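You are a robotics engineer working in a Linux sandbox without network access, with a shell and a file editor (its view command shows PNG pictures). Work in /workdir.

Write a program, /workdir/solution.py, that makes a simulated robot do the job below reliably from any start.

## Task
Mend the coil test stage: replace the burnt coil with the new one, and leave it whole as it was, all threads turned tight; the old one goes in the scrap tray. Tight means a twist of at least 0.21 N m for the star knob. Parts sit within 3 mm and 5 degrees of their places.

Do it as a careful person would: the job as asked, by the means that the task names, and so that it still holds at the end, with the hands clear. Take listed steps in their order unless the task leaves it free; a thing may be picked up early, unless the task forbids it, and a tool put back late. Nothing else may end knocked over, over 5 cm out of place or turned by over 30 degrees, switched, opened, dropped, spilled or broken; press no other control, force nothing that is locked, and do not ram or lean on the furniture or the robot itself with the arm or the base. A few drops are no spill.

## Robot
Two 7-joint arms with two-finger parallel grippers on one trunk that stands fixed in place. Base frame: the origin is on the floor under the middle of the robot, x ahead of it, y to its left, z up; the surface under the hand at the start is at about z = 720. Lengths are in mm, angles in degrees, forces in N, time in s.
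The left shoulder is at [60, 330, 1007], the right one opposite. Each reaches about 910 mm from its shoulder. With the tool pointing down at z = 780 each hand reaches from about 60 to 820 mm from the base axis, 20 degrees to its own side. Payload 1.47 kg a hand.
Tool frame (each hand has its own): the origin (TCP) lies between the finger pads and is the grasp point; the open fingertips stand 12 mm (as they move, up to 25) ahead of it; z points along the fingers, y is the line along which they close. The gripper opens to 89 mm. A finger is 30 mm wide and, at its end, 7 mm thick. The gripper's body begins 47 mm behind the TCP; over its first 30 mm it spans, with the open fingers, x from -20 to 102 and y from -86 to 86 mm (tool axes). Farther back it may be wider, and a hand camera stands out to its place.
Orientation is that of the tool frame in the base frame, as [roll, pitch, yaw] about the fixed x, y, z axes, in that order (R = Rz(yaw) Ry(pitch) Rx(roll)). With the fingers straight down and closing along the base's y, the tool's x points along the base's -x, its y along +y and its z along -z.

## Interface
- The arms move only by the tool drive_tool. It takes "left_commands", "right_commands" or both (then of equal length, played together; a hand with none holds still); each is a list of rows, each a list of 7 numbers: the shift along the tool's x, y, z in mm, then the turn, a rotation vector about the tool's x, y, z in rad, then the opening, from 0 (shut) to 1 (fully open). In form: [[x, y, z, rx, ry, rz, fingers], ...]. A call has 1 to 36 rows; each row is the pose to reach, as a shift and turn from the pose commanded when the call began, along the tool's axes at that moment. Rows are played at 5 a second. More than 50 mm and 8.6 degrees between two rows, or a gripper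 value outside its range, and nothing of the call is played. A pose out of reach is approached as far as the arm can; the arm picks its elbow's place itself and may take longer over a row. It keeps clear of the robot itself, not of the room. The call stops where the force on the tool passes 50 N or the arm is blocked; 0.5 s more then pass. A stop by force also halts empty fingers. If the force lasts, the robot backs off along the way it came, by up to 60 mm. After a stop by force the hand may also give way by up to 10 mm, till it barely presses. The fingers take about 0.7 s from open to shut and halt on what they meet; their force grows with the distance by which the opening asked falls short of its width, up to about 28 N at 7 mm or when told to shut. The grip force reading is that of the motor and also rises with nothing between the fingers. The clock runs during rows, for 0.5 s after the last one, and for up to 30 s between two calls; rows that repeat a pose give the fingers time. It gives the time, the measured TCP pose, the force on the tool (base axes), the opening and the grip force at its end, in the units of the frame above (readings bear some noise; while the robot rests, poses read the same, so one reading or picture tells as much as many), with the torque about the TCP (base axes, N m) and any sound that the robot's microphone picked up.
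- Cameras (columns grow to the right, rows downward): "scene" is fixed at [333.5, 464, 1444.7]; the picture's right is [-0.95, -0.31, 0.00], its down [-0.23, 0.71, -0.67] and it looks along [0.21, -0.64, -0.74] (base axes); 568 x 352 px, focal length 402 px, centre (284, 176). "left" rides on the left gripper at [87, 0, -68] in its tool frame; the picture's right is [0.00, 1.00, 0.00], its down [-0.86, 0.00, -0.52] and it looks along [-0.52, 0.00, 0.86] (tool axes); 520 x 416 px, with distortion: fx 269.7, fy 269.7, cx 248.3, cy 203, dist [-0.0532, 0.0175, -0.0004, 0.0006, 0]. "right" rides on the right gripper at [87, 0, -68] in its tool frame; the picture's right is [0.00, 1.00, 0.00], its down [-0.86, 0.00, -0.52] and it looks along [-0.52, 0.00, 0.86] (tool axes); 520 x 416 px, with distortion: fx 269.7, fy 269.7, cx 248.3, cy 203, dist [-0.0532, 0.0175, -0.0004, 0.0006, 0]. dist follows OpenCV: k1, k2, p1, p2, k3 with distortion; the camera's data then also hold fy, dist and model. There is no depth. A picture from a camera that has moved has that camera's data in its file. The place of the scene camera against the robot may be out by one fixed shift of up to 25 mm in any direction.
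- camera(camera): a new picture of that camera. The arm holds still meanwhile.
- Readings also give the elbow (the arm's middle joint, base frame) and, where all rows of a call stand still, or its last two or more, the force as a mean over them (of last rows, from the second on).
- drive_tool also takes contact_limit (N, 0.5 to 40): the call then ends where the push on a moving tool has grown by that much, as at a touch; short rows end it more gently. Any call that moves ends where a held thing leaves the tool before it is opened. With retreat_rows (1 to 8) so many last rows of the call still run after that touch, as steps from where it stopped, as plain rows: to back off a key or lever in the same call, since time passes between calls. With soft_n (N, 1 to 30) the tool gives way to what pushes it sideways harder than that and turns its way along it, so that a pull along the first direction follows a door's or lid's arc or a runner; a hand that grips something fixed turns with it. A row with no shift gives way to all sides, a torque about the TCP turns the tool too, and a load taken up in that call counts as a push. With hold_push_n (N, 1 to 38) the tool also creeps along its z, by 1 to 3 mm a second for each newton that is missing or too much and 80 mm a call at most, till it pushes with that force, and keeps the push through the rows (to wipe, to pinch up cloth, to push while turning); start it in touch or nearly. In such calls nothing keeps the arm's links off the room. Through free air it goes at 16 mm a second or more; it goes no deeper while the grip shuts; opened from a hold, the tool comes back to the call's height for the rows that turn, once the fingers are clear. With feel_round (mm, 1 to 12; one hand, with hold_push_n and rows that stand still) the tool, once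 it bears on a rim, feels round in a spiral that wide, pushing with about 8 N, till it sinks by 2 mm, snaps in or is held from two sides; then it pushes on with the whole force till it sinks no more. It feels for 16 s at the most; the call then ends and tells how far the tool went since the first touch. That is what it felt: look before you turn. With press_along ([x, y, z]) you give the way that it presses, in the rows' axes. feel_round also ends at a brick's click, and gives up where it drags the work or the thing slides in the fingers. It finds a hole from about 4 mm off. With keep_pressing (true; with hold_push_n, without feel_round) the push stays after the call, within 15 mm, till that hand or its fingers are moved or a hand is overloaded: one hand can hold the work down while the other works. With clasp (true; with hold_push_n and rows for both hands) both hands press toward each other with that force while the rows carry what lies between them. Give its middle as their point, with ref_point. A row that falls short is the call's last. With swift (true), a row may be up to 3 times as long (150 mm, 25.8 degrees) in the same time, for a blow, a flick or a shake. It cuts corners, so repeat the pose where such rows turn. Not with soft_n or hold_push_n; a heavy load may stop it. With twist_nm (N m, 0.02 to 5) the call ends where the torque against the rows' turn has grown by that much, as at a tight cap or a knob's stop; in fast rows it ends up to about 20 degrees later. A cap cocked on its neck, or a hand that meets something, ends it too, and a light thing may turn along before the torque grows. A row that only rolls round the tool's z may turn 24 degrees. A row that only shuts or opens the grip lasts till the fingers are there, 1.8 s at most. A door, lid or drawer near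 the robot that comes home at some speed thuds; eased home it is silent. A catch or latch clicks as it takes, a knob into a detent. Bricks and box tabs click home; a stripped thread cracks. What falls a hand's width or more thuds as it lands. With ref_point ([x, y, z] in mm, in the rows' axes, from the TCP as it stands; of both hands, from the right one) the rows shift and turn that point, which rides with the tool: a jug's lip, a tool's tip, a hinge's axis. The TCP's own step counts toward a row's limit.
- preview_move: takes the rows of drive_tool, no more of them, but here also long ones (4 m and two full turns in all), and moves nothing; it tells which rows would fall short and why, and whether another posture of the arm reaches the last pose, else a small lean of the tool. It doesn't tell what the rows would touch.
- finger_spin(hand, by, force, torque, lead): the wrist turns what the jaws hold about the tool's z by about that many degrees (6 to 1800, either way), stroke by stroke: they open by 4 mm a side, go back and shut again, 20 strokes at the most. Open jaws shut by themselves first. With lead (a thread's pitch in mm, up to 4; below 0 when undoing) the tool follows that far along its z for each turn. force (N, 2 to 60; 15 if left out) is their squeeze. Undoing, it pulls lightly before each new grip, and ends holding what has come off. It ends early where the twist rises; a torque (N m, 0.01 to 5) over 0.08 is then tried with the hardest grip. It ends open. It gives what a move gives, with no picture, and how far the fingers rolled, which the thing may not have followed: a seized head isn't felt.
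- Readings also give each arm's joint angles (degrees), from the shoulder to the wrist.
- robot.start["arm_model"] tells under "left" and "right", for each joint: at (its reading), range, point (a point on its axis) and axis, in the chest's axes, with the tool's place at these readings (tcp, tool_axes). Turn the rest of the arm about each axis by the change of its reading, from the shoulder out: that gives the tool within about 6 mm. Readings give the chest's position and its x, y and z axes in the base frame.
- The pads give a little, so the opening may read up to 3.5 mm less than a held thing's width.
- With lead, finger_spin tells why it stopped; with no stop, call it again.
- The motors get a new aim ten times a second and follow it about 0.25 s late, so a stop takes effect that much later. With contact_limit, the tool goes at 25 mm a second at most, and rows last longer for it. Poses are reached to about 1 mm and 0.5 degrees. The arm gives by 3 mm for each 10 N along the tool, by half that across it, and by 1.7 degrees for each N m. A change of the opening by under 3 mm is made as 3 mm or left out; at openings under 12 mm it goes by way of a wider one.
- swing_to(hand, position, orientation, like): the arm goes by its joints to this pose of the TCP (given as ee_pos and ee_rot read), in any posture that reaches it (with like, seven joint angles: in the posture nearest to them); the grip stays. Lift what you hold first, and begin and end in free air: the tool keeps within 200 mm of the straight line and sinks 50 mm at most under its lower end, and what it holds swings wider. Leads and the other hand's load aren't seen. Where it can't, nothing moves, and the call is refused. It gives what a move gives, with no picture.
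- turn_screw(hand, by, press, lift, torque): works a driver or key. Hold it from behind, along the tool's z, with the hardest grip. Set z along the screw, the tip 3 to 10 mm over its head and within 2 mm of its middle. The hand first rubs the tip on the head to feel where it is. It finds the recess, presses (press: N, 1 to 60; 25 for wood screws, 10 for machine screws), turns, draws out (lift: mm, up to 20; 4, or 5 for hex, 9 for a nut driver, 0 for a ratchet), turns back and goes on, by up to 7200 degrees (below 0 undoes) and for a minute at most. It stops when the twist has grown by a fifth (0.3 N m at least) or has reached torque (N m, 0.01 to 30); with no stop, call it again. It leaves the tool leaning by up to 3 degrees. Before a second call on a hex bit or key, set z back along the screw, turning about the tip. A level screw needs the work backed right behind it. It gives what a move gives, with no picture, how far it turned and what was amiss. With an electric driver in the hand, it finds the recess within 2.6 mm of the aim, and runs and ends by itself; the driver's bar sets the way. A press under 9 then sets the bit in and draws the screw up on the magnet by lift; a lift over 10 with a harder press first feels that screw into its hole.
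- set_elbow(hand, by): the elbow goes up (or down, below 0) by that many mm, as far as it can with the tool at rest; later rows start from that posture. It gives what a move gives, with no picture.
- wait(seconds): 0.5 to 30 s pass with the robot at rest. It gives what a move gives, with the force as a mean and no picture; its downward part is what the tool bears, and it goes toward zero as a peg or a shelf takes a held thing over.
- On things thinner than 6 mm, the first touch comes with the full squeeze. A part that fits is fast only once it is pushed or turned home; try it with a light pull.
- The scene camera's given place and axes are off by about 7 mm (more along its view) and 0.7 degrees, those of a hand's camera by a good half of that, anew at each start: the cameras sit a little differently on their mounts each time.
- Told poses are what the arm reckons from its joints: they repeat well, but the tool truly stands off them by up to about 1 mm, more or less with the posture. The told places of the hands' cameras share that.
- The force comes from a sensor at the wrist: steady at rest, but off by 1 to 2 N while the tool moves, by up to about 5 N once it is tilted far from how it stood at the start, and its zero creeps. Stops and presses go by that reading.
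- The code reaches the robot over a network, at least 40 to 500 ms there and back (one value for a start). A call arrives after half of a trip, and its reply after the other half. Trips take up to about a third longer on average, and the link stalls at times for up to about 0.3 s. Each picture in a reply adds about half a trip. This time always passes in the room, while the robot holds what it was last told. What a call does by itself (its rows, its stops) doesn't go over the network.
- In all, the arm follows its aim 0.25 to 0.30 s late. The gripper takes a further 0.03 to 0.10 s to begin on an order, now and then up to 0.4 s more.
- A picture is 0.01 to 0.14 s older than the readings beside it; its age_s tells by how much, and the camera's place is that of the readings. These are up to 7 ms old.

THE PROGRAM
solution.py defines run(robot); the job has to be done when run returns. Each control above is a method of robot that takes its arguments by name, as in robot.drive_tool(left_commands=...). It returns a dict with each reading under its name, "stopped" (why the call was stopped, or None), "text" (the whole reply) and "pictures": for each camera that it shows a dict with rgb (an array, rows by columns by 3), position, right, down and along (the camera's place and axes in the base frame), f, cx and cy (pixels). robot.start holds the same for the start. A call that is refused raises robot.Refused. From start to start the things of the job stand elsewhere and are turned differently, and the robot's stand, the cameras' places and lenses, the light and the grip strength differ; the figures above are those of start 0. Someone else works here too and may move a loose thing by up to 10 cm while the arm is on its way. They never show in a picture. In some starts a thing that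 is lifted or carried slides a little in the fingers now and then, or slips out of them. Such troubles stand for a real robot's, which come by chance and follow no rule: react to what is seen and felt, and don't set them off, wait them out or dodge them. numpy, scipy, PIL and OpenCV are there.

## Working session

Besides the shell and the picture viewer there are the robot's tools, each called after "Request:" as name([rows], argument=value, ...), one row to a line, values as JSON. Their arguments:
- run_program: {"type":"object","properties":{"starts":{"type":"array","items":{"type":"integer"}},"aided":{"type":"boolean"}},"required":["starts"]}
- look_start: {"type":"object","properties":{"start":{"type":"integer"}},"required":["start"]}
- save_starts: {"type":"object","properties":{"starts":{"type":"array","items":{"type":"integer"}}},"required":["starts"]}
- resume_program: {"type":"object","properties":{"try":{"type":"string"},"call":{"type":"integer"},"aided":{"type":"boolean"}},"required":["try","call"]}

Start 0 reads:
time_s: 0.0
left_ee_pos: [374.4, 115.5, 1098.0]
left_ee_rot: [180.0, 0.0, -179.9]
left_contact_force: [0.0, 0.0, 0.0]
left_wrist_torque: [0.0, 0.0, 0.0]
left_finger_gap: 88.8
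left_grasp_force: 0.0
left_joint angles: [60.5, -20.3, -21.1, 114.2, -7.2, 84.8, -138.7]
left_elbow: [49.1, 388.1, 1299.0]
right_ee_pos: [434.3, -311.8, 1049.4]
right_ee_rot: [180.0, 0.1, -180.0]
right_contact_force: [0.0, 0.0, 0.0]
right_wrist_torque: [0.0, 0.0, 0.0]
right_finger_gap: 88.8
right_grasp_force: 0.1
right_joint angles: [-64.0, -37.1, 50.0, 122.2, 27.7, 84.4, 156.7]
right_elbow: [30.0, -178.0, 1261.1]
chest position: [0.1, 0.1, 1007.0]
chest axes: [[1.0, 0.0004, 0.0], [-0.0004, 1.0, 0.0], [0.0, 0.0, 1.0]]
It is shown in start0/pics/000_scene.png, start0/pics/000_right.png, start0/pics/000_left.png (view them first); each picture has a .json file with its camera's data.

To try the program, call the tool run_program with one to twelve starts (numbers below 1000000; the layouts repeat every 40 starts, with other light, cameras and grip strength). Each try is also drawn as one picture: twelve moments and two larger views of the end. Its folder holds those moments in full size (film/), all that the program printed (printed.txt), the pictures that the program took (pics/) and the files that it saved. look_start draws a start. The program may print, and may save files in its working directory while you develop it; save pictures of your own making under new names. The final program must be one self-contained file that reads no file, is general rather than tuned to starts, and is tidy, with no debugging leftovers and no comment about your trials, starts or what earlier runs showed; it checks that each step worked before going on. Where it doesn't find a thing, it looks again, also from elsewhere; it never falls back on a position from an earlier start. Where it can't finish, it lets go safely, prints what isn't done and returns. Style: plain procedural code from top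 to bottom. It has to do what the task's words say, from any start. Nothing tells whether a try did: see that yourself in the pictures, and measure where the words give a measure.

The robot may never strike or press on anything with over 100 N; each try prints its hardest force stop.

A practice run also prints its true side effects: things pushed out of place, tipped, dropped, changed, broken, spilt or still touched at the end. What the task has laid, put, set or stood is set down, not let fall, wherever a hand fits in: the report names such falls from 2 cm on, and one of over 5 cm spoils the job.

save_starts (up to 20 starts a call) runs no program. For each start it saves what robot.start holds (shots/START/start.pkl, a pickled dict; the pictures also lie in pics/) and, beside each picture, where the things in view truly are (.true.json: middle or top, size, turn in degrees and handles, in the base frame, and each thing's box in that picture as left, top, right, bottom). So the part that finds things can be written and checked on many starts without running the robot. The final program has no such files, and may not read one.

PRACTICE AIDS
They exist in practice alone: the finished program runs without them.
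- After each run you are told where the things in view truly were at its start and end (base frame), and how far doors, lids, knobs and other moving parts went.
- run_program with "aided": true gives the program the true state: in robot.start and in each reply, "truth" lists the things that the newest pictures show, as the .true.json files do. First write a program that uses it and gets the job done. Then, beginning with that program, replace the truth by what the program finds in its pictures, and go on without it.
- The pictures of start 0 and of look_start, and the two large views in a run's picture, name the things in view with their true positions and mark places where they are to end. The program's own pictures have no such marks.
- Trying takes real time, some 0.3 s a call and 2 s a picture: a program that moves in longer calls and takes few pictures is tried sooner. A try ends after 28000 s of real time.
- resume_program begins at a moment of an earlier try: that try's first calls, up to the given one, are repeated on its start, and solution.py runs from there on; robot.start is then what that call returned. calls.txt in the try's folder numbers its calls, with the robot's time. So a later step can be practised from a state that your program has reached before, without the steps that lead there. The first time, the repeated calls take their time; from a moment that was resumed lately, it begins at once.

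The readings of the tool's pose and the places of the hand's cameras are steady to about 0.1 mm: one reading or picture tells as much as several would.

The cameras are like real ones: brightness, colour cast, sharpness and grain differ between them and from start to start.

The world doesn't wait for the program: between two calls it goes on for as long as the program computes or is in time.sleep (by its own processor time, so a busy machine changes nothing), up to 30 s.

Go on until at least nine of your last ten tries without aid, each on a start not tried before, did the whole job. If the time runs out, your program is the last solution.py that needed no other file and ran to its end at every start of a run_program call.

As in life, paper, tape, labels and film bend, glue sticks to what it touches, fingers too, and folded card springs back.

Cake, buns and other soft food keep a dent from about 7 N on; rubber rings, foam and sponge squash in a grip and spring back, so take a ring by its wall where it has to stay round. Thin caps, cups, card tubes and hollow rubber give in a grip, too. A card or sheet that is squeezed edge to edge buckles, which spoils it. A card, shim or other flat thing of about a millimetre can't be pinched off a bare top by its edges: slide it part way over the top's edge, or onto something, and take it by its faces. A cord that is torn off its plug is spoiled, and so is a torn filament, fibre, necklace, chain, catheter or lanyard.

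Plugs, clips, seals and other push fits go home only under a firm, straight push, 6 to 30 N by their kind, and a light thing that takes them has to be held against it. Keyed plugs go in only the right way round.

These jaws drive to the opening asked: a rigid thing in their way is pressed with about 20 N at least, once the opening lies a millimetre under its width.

```bash
cd /workdir; ls -laR . | head -50; cat start0/pics/*.json; nproc; python3 -c "import cv2, scipy, numpy; print(cv2.__version__, scipy.__version__, numpy.__version__)"
```

```text
.:
total 16
drwxr-xr-x  4 agent agent 4096 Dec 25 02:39 .
drwxr-xr-x 22 root  root  4096 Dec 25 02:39 ..
drwxr-xr-x  2 agent agent 4096 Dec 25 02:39 pics
drwxr-xr-x  3 agent agent 4096 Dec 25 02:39 start0

./pics:
total 8
drwxr-xr-x 2 agent agent 4096 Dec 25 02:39 .
drwxr-xr-x 4 agent agent 4096 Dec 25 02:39 ..

./start0:
total 12
drwxr-xr-x 3 agent agent 4096 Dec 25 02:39 .
drwxr-xr-x 4 agent agent 4096 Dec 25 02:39 ..
drwxr-xr-x 2 agent agent 4096 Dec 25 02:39 pics

./start0/pics:
total 896
drwxr-xr-x 2 agent agent   4096 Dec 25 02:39 .
drwxr-xr-x 3 agent agent   4096 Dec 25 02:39 ..
-rw-r--r-- 1 agent agent    269 Jan  1  1970 000_left.json
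-rw-r--r-- 1 agent agent 278584 Jan  1  1970 000_left.png
-rw-r--r-- 1 agent agent    271 Jan  1  1970 000_right.json
-rw-r--r-- 1 agent agent 284126 Jan  1  1970 000_right.png
-rw-r--r-- 1 agent agent    194 Jan  1  1970 000_scene.json
-rw-r--r-- 1 agent agent 327665 Jan  1  1970 000_scene.png
{"position": [287.5, 115.4, 1166.8], "right": [-0.0002, 1.0, 0.0003], "down": [0.8556, 0.0, 0.5176], "along": [0.5176, 0.0004, -0.8556], "f": 269.7, "cx": 248.3, "cy": 203.0, "fy": 269.7, "dist": [-0.0532, 0.0175, -0.0004, 0.0006, 0], "model": "radial", "age_s": 0.108}{"position": [348.1, -311.8, 1117.0], "right": [0.0004, 1.0, 0.0003], "down": [0.8548, -0.0005, 0.5191], "along": [0.5191, -0.0, -0.8548], "f": 269.7, "cx": 248.3, "cy": 203.0, "fy": 269.7, "dist": [-0.0532, 0.0175, -0.0004, 0.0006, 0], "model": "radial", "age_s": 0.093}{"position": [333.5, 464.0, 1444.7], "right": [-0.9496, -0.3136, 0.0], "down": [-0.2329, 0.7051, -0.6698], "along": [0.21, -0.636, -0.7426], "f": 402.0, "cx": 284.0, "cy": 176.0, "age_s": 0.104}2
4.12.0 1.16.1 2.3.5
```

View /workdir/start0/pics/000_scene.png

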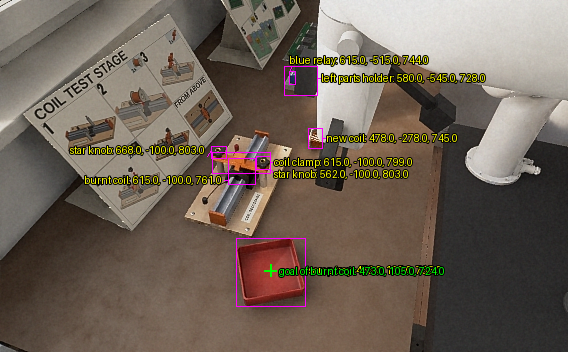

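View /workdir/start0/pics/000_right.png

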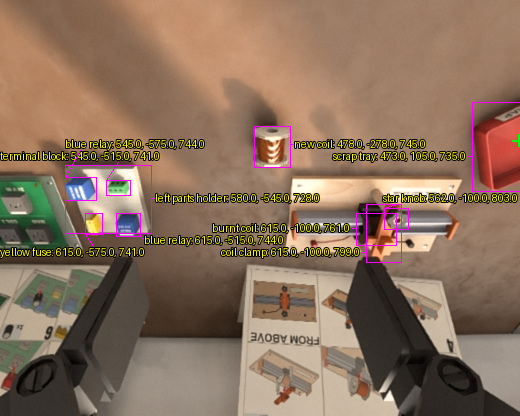

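View /workdir/start0/pics/000_left.png

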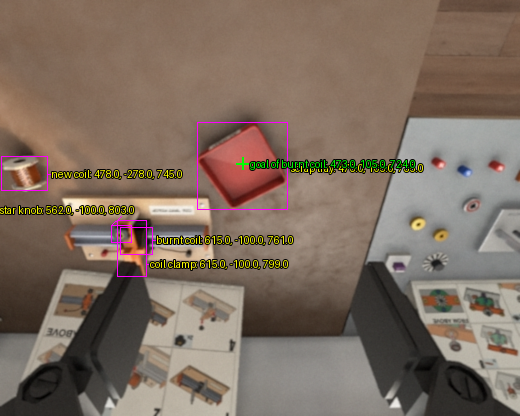

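Request:
save_starts(starts=[0,1,2,3,4,5,6,7,8,9,10,11,12,13,14,15,16,17,18,19])

```text
shots/0: start.pkl, pics/000_scene.true.json, pics/000_right.true.json, pics/000_left.true.json
shots/1: start.pkl, pics/000_scene.true.json, pics/000_right.true.json, pics/000_left.true.json
shots/2: start.pkl, pics/000_scene.true.json, pics/000_right.true.json, pics/000_left.true.json
shots/3: start.pkl, pics/000_scene.true.json, pics/000_right.true.json, pics/000_left.true.json
shots/4: start.pkl, pics/000_scene.true.json, pics/000_right.true.json, pics/000_left.true.json
shots/5: start.pkl, pics/000_scene.true.json, pics/000_right.true.json, pics/000_left.true.json
shots/6: start.pkl, pics/000_scene.true.json, pics/000_right.true.json, pics/000_left.true.json
shots/7: start.pkl, pics/000_scene.true.json, pics/000_right.true.json, pics/000_left.true.json
shots/8: start.pkl, pics/000_scene.true.json, pics/000_right.true.json, pics/000_left.true.json
shots/9: start.pkl, pics/000_scene.true.json, pics/000_right.true.json, pics/000_left.true.json
shots/10: start.pkl, pics/000_scene.true.json, pics/000_right.true.json, pics/000_left.true.json
shots/11: start.pkl, pics/000_scene.true.json, pics/000_right.true.json, pics/000_left.true.json
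shots/12: start.pkl, pics/000_scene.true.json, pics/000_right.true.json, pics/000_left.true.json
shots/13: start.pkl, pics/000_scene.true.json, pics/000_right.true.json, pics/000_left.true.json
shots/14: start.pkl, pics/000_scene.true.json, pics/000_right.true.json, pics/000_left.true.json
shots/15: start.pkl, pics/000_scene.true.json, pics/000_right.true.json, pics/000_left.true.json
shots/16: start.pkl, pics/000_scene.true.json, pics/000_right.true.json, pics/000_left.true.json
shots/17: start.pkl, pics/000_scene.true.json, pics/000_right.true.json, pics/000_left.true.json
shots/18: start.pkl, pics/000_scene.true.json, pics/000_right.true.json, pics/000_left.true.json
shots/19: start.pkl, pics/000_scene.true.json, pics/000_right.true.json, pics/000_left.true.json
```

Request:
look_start(start=1)

```text
time_s: 0.0
left_ee_pos: [490.4, 211.0, 999.7]
left_ee_rot: [179.9, 0.0, -180.0]
left_contact_force: [0.0, 0.0, 0.0]
left_wrist_torque: [0.0, 0.0, 0.0]
left_finger_gap: 88.9
left_grasp_force: 0.1
left_joint angles: [97.8, -23.6, -72.3, 116.5, -23.7, 72.6, -145.4]
left_elbow: [123.1, 424.9, 1281.9]
right_ee_pos: [452.1, -220.1, 1092.3]
right_ee_rot: [179.9, -0.1, 179.9]
right_contact_force: [0.0, 0.0, 0.0]
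right_wrist_torque: [0.0, 0.0, 0.0]
right_finger_gap: 88.9
right_grasp_force: 0.1
right_joint angles: [98.9, -38.7, -58.6, 108.5, -32.1, 93.5, -135.1]
right_elbow: [130.1, -483.1, 1253.0]
chest position: [-0.0, -0.0, 1007.1]
chest axes: [[1.0, 0.0004, 0.0], [-0.0004, 1.0, 0.0], [0.0, 0.0, 1.0]]
pictures: runs/002_start1/pics/000_scene.png, runs/002_start1/pics/000_right.png, runs/002_start1/pics/000_left.png
```

```bash
cd /workdir; cat shots/0/pics/000_scene.true.json; echo; cat shots/0/pics/000_right.true.json; echo; python3 -c "
import pickle
d=pickle.load(open('shots/0/start.pkl','rb'))
for k,v in d.items():
    if k=='pictures':
        for c,p in v.items(): print(c,{a:(b if a!='rgb' else b.shape) for a,b in p.items()})
    else: print(k,':',v)
"
```

```text
{"time_s": 0.0, "things": [{"name": "new coil", "centre": [478.0, -278.0, 745.0], "size": [44.0, 50.0, 50.0], "yaw": -180.0, "tilt": 0, "foot_top_z": [720.0, 770.0], "box": [308, 128, 322, 148]}, {"name": "coil clamp", "centre": [615.0, -100.0, 799.0], "size": [46.0, 130.0, 26.0], "yaw": -90.0, "tilt": 0, "foot_top_z": [786.0, 812.0], "box": [212, 152, 270, 173]}, {"name": "star knob", "centre": [562.0, -100.0, 803.0], "size": [31.0, 29.0, 18.0], "yaw": -90.0, "tilt": 0, "foot_top_z": [794.0, 812.0], "box": [256, 156, 270, 169]}, {"name": "star knob", "centre": [668.0, -100.0, 803.0], "size": [31.0, 29.0, 18.0], "yaw": -90.0, "tilt": 0, "foot_top_z": [794.0, 812.0], "box": [211, 146, 226, 158]}, {"name": "burnt coil", "centre": [615.0, -100.0, 761.0], "size": [44.0, 50.0, 50.0], "yaw": -90.0, "tilt": 0, "foot_top_z": [736.0, 786.0], "box": [228, 158, 255, 184]}, {"name": "scrap", "top": [473.0, 105.0, 724.0], "size": [109.0, 109.0], "yaw": -60.0}, {"name": "terminal block", "centre": [545.0, -515.0, 741.0], "size":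 [26.0, 15.0, 32.0], "yaw": -90.0, "tilt": 0, "foot_top_z": [725.0, 757.0]}, {"name": "scrap tray", "centre": [473.0, 105.0, 735.0], "size": [115.0, 115.0, 30.0], "yaw": -60.0, "tilt": 0, "foot_top_z": [720.0, 750.0], "box": [236, 238, 305, 306]}, {"name": "blue relay", "centre": [615.0, -515.0, 744.0], "size": [28.0, 28.0, 38.0], "yaw": -90.0, "tilt": 0, "foot_top_z": [725.0, 763.0], "box": [289, 71, 295, 84]}, {"name": "blue relay", "centre": [545.0, -575.0, 744.0], "size": [28.0, 28.0, 38.0], "yaw": 0.0, "tilt": 0, "foot_top_z": [725.0, 763.0]}, {"name": "left parts holder", "centre": [580.0, -545.0, 728.0], "size": [110.0, 125.0, 16.0], "yaw": -90.0, "tilt": 0, "foot_top_z": [720.0, 736.0], "box": [284, 66, 317, 95]}, {"name": "yellow fuse", "centre": [615.0, -575.0, 741.0], "size": [30.0, 12.0, 33.0], "yaw": 0.0, "tilt": 0, "foot_top_z": [725.0, 758.0]}]}
{"time_s": 0.0, "things": [{"name": "new coil", "centre": [478.0, -278.0, 745.0], "size": [44.0, 50.0, 50.0], "yaw": -180.0, "tilt": 0, "foot_top_z": [720.0, 770.0], "box": [254, 126, 290, 167]}, {"name": "coil clamp", "centre": [615.0, -100.0, 799.0], "size": [46.0, 130.0, 26.0], "yaw": -90.0, "tilt": 0, "foot_top_z": [786.0, 812.0], "box": [366, 204, 401, 262]}, {"name": "star knob", "centre": [562.0, -100.0, 803.0], "size": [31.0, 29.0, 18.0], "yaw": -90.0, "tilt": 0, "foot_top_z": [794.0, 812.0], "box": [384, 208, 408, 229]}, {"name": "star knob", "centre": [668.0, -100.0, 803.0], "size": [31.0, 29.0, 18.0], "yaw": -90.0, "tilt": 0, "foot_top_z": [794.0, 812.0]}, {"name": "burnt coil", "centre": [615.0, -100.0, 761.0], "size": [44.0, 50.0, 50.0], "yaw": -90.0, "tilt": 0, "foot_top_z": [736.0, 786.0], "box": [356, 213, 396, 245]}, {"name": "scrap", "top": [473.0, 105.0, 724.0], "size": [109.0, 109.0], "yaw": -60.0},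 {"name": "terminal block", "centre": [545.0, -515.0, 741.0], "size": [26.0, 15.0, 32.0], "yaw": -90.0, "tilt": 0, "foot_top_z": [725.0, 757.0], "box": [106, 180, 130, 195]}, {"name": "scrap tray", "centre": [473.0, 105.0, 735.0], "size": [115.0, 115.0, 30.0], "yaw": -60.0, "tilt": 0, "foot_top_z": [720.0, 750.0], "box": [472, 102, 523, 191]}, {"name": "blue relay", "centre": [615.0, -515.0, 744.0], "size": [28.0, 28.0, 38.0], "yaw": -90.0, "tilt": 0, "foot_top_z": [725.0, 763.0], "box": [116, 213, 140, 236]}, {"name": "blue relay", "centre": [545.0, -575.0, 744.0], "size": [28.0, 28.0, 38.0], "yaw": 0.0, "tilt": 0, "foot_top_z": [725.0, 763.0], "box": [65, 177, 96, 200]}, {"name": "left parts holder", "centre": [580.0, -545.0, 728.0], "size": [110.0, 125.0, 16.0], "yaw": -90.0, "tilt": 0, "foot_top_z": [720.0, 736.0], "box": [65, 165, 151, 233]}, {"name": "yellow fuse", "centre": [615.0, -575.0, 741.0], "size": [30.0, 12.0, 33.0], "yaw": 0.0, "tilt": 0, "foot_top_z": [725.0, 758.0], "box": [85, 213, 102, 234]}]}
stopped : None
text : time_s: 0.0
left_ee_pos: [374.4, 115.5, 1098.0]
left_ee_rot: [180.0, 0.0, -179.9]
left_contact_force: [0.0, 0.0, 0.0]
left_wrist_torque: [0.0, 0.0, 0.0]
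left_finger_gap: 88.8
left_grasp_force: 0.0
left_joint angles: [60.5, -20.3, -21.1, 114.2, -7.2, 84.8, -138.7]
left_elbow: [49.1, 388.1, 1299.0]
right_ee_pos: [434.3, -311.8, 1049.4]
right_ee_rot: [180.0, 0.1, -180.0]
right_contact_force: [0.0, 0.0, 0.0]
right_wrist_torque: [0.0, 0.0, 0.0]
right_finger_gap: 88.8
right_grasp_force: 0.1
right_joint angles: [-64.0, -37.1, 50.0, 122.2, 27.7, 84.4, 156.7]
right_elbow: [30.0, -178.0, 1261.1]
chest position: [0.1, 0.1, 1007.0]
chest axes: [[1.0, 0.0004, 0.0], [-0.0004, 1.0, 0.0], [0.0, 0.0, 1.0]]
time_s : 0.0
left_ee_pos : [374.4, 115.5, 1098.0]
left_ee_rot : [180.0, 0.0, -179.9]
left_contact_force : [0.0, 0.0, 0.0]
left_wrist_torque : [0.0, 0.0, 0.0]
left_finger_gap : 88.8
left_grasp_force : 0.0
left_joint angles : [60.5, -20.3, -21.1, 114.2, -7.2, 84.8, -138.7]
left_elbow : [49.1, 388.1, 1299.0]
right_ee_pos : [434.3, -311.8, 1049.4]
right_ee_rot : [180.0, 0.1, -180.0]
right_contact_force : [0.0, 0.0, 0.0]
right_wrist_torque : [0.0, 0.0, 0.0]
right_finger_gap : 88.8
right_grasp_force : 0.1
right_joint angles : [-64.0, -37.1, 50.0, 122.2, 27.7, 84.4, 156.7]
right_elbow : [30.0, -178.0, 1261.1]
chest position : [0.1, 0.1, 1007.0]
chest axes : [[1.0, 0.0004, 0.0], [-0.0004, 1.0, 0.0], [0.0, 0.0, 1.0]]
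scene {'position': array([ 333.5,  464. , 1444.7]), 'right': array([-0.9496, -0.3136,  0.    ]), 'down': array([-0.2329,  0.7051, -0.6698]), 'along': array([ 0.21  , -0.636 , -0.7426]), 'f': 402.0, 'cx': 284.0, 'cy': 176.0, 'age_s': 0.104, 'rgb': (352, 568, 3)}
right {'position': array([ 348.1, -311.8, 1117. ]), 'right': array([4.e-04, 1.e+00, 3.e-04]), 'down': array([ 8.548e-01, -5.000e-04,  5.191e-01]), 'along': array([ 0.5191, -0.    , -0.8548]), 'f': 269.7, 'cx': 248.3, 'cy': 203.0, 'fy': 269.7, 'dist': array([-0.0532,  0.0175, -0.0004,  0.0006,  0.    ]), 'model': 'radial', 'age_s': 0.093, 'rgb': (416, 520, 3)}
left {'position': array([ 287.5,  115.4, 1166.8]), 'right': array([-2.e-04,  1.e+00,  3.e-04]), 'down': array([0.8556, 0.    , 0.5176]), 'along': array([ 5.176e-01,  4.000e-04, -8.556e-01]), 'f': 269.7, 'cx': 248.3, 'cy': 203.0, 'fy': 269.7, 'dist': array([-0.0532,  0.0175, -0.0004,  0.0006,  0.    ]), 'model': 'radial', 'age_s': 0.108, 'rgb': (416, 520, 3)}
arm_model : {'left': {'at': [60.52, -20.28, -21.12, 114.21, -7.19, 84.83, -138.7], 'range': [[-175.0, 175.0], [-116.0, 118.0], [-175.0, 175.0], [-3.0, 181.0], [-175.0, 175.0], [-95.0, 178.0], [-175.0, 175.0]], 'point': [[60.0, 330.0, 0.0], [60.0, 330.0, 0.0], [10.0, 418.4, 274.8], [49.1, 387.7, 291.8], [317.2, 165.6, 337.6], [317.2, 165.6, 337.6], [374.3, 115.4, 240.7]], 'axis': [[0.0, 0.0, -1.0], [0.8705, 0.4922, 0.0], [0.1706, -0.3017, -0.938], [0.6457, 0.7533, -0.1249], [-0.7488, 0.6567, 0.0898], [0.6593, 0.7519, -0.0002], [-0.0001, 0.0003, 1.0]], 'slides': [False, False, False, False, False, False, False], 'tcp': [374.3, 115.4, 90.9], 'tool_axes': [[-1.0, -0.0009, -0.0001], [-0.0009, 1.0, -0.0003], [0.0001, -0.0003, -1.0]]}, 'right': {'at': [-63.98, -37.14, 50.05, 122.19, 27.74, 84.36, 156.68], 'range':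 [[-175.0, 175.0], [-116.0, 118.0], [-175.0, 175.0], [-3.0, 181.0], [-175.0, 175.0], [-95.0, 178.0], [-175.0, 175.0]], 'point': [[60.0, -330.0, 0.0], [60.0, -330.0, 0.0], [-17.6, -171.0, 233.6], [30.4, -177.5, 253.9], [363.8, -281.9, 289.2], [363.8, -281.9, 289.2], [433.8, -312.0, 192.3]], 'axis': [[0.0, 0.0, 1.0], [0.8986, 0.4387, 0.0], [-0.2649, 0.5425, 0.7972], [0.309, 0.8309, -0.4628], [0.9142, -0.3937, -0.0965], [0.3956, 0.9184, 0.0006], [0.0018, -0.0001, -1.0]], 'slides': [False, False, False, False, False, False, False], 'tcp': [434.0, -312.0, 42.5], 'tool_axes': [[-1.0, -0.0003, -0.0018], [-0.0003, 1.0, -0.0001], [0.0018, -0.0001, -1.0]]}}
```

Request:
save_starts(starts=[20,21,22,23,24,25,26,27,28,29,30,31,32,33,34,35,36,37,38,39])

```text
shots/20: start.pkl, pics/000_scene.true.json, pics/000_right.true.json, pics/000_left.true.json
shots/21: start.pkl, pics/000_scene.true.json, pics/000_right.true.json, pics/000_left.true.json
shots/22: start.pkl, pics/000_scene.true.json, pics/000_right.true.json, pics/000_left.true.json
shots/23: start.pkl, pics/000_scene.true.json, pics/000_right.true.json, pics/000_left.true.json
shots/24: start.pkl, pics/000_scene.true.json, pics/000_right.true.json, pics/000_left.true.json
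shots/25: start.pkl, pics/000_scene.true.json, pics/000_right.true.json, pics/000_left.true.json
shots/26: start.pkl, pics/000_scene.true.json, pics/000_right.true.json, pics/000_left.true.json
shots/27: start.pkl, pics/000_scene.true.json, pics/000_right.true.json, pics/000_left.true.json
shots/28: start.pkl, pics/000_scene.true.json, pics/000_right.true.json, pics/000_left.true.json
shots/29: start.pkl, pics/000_scene.true.json, pics/000_right.true.json, pics/000_left.true.json
shots/30: start.pkl, pics/000_scene.true.json, pics/000_right.true.json, pics/000_left.true.json
shots/31: start.pkl, pics/000_scene.true.json, pics/000_right.true.json, pics/000_left.true.json
shots/32: start.pkl, pics/000_scene.true.json, pics/000_right.true.json, pics/000_left.true.json
shots/33: start.pkl, pics/000_scene.true.json, pics/000_right.true.json, pics/000_left.true.json
shots/34: start.pkl, pics/000_scene.true.json, pics/000_right.true.json, pics/000_left.true.json
shots/35: start.pkl, pics/000_scene.true.json, pics/000_right.true.json, pics/000_left.true.json
shots/36: start.pkl, pics/000_scene.true.json, pics/000_right.true.json, pics/000_left.true.json
shots/37: start.pkl, pics/000_scene.true.json, pics/000_right.true.json, pics/000_left.true.json
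shots/38: start.pkl, pics/000_scene.true.json, pics/000_right.true.json, pics/000_left.true.json
shots/39: start.pkl, pics/000_scene.true.json, pics/000_right.true.json, pics/000_left.true.json
```

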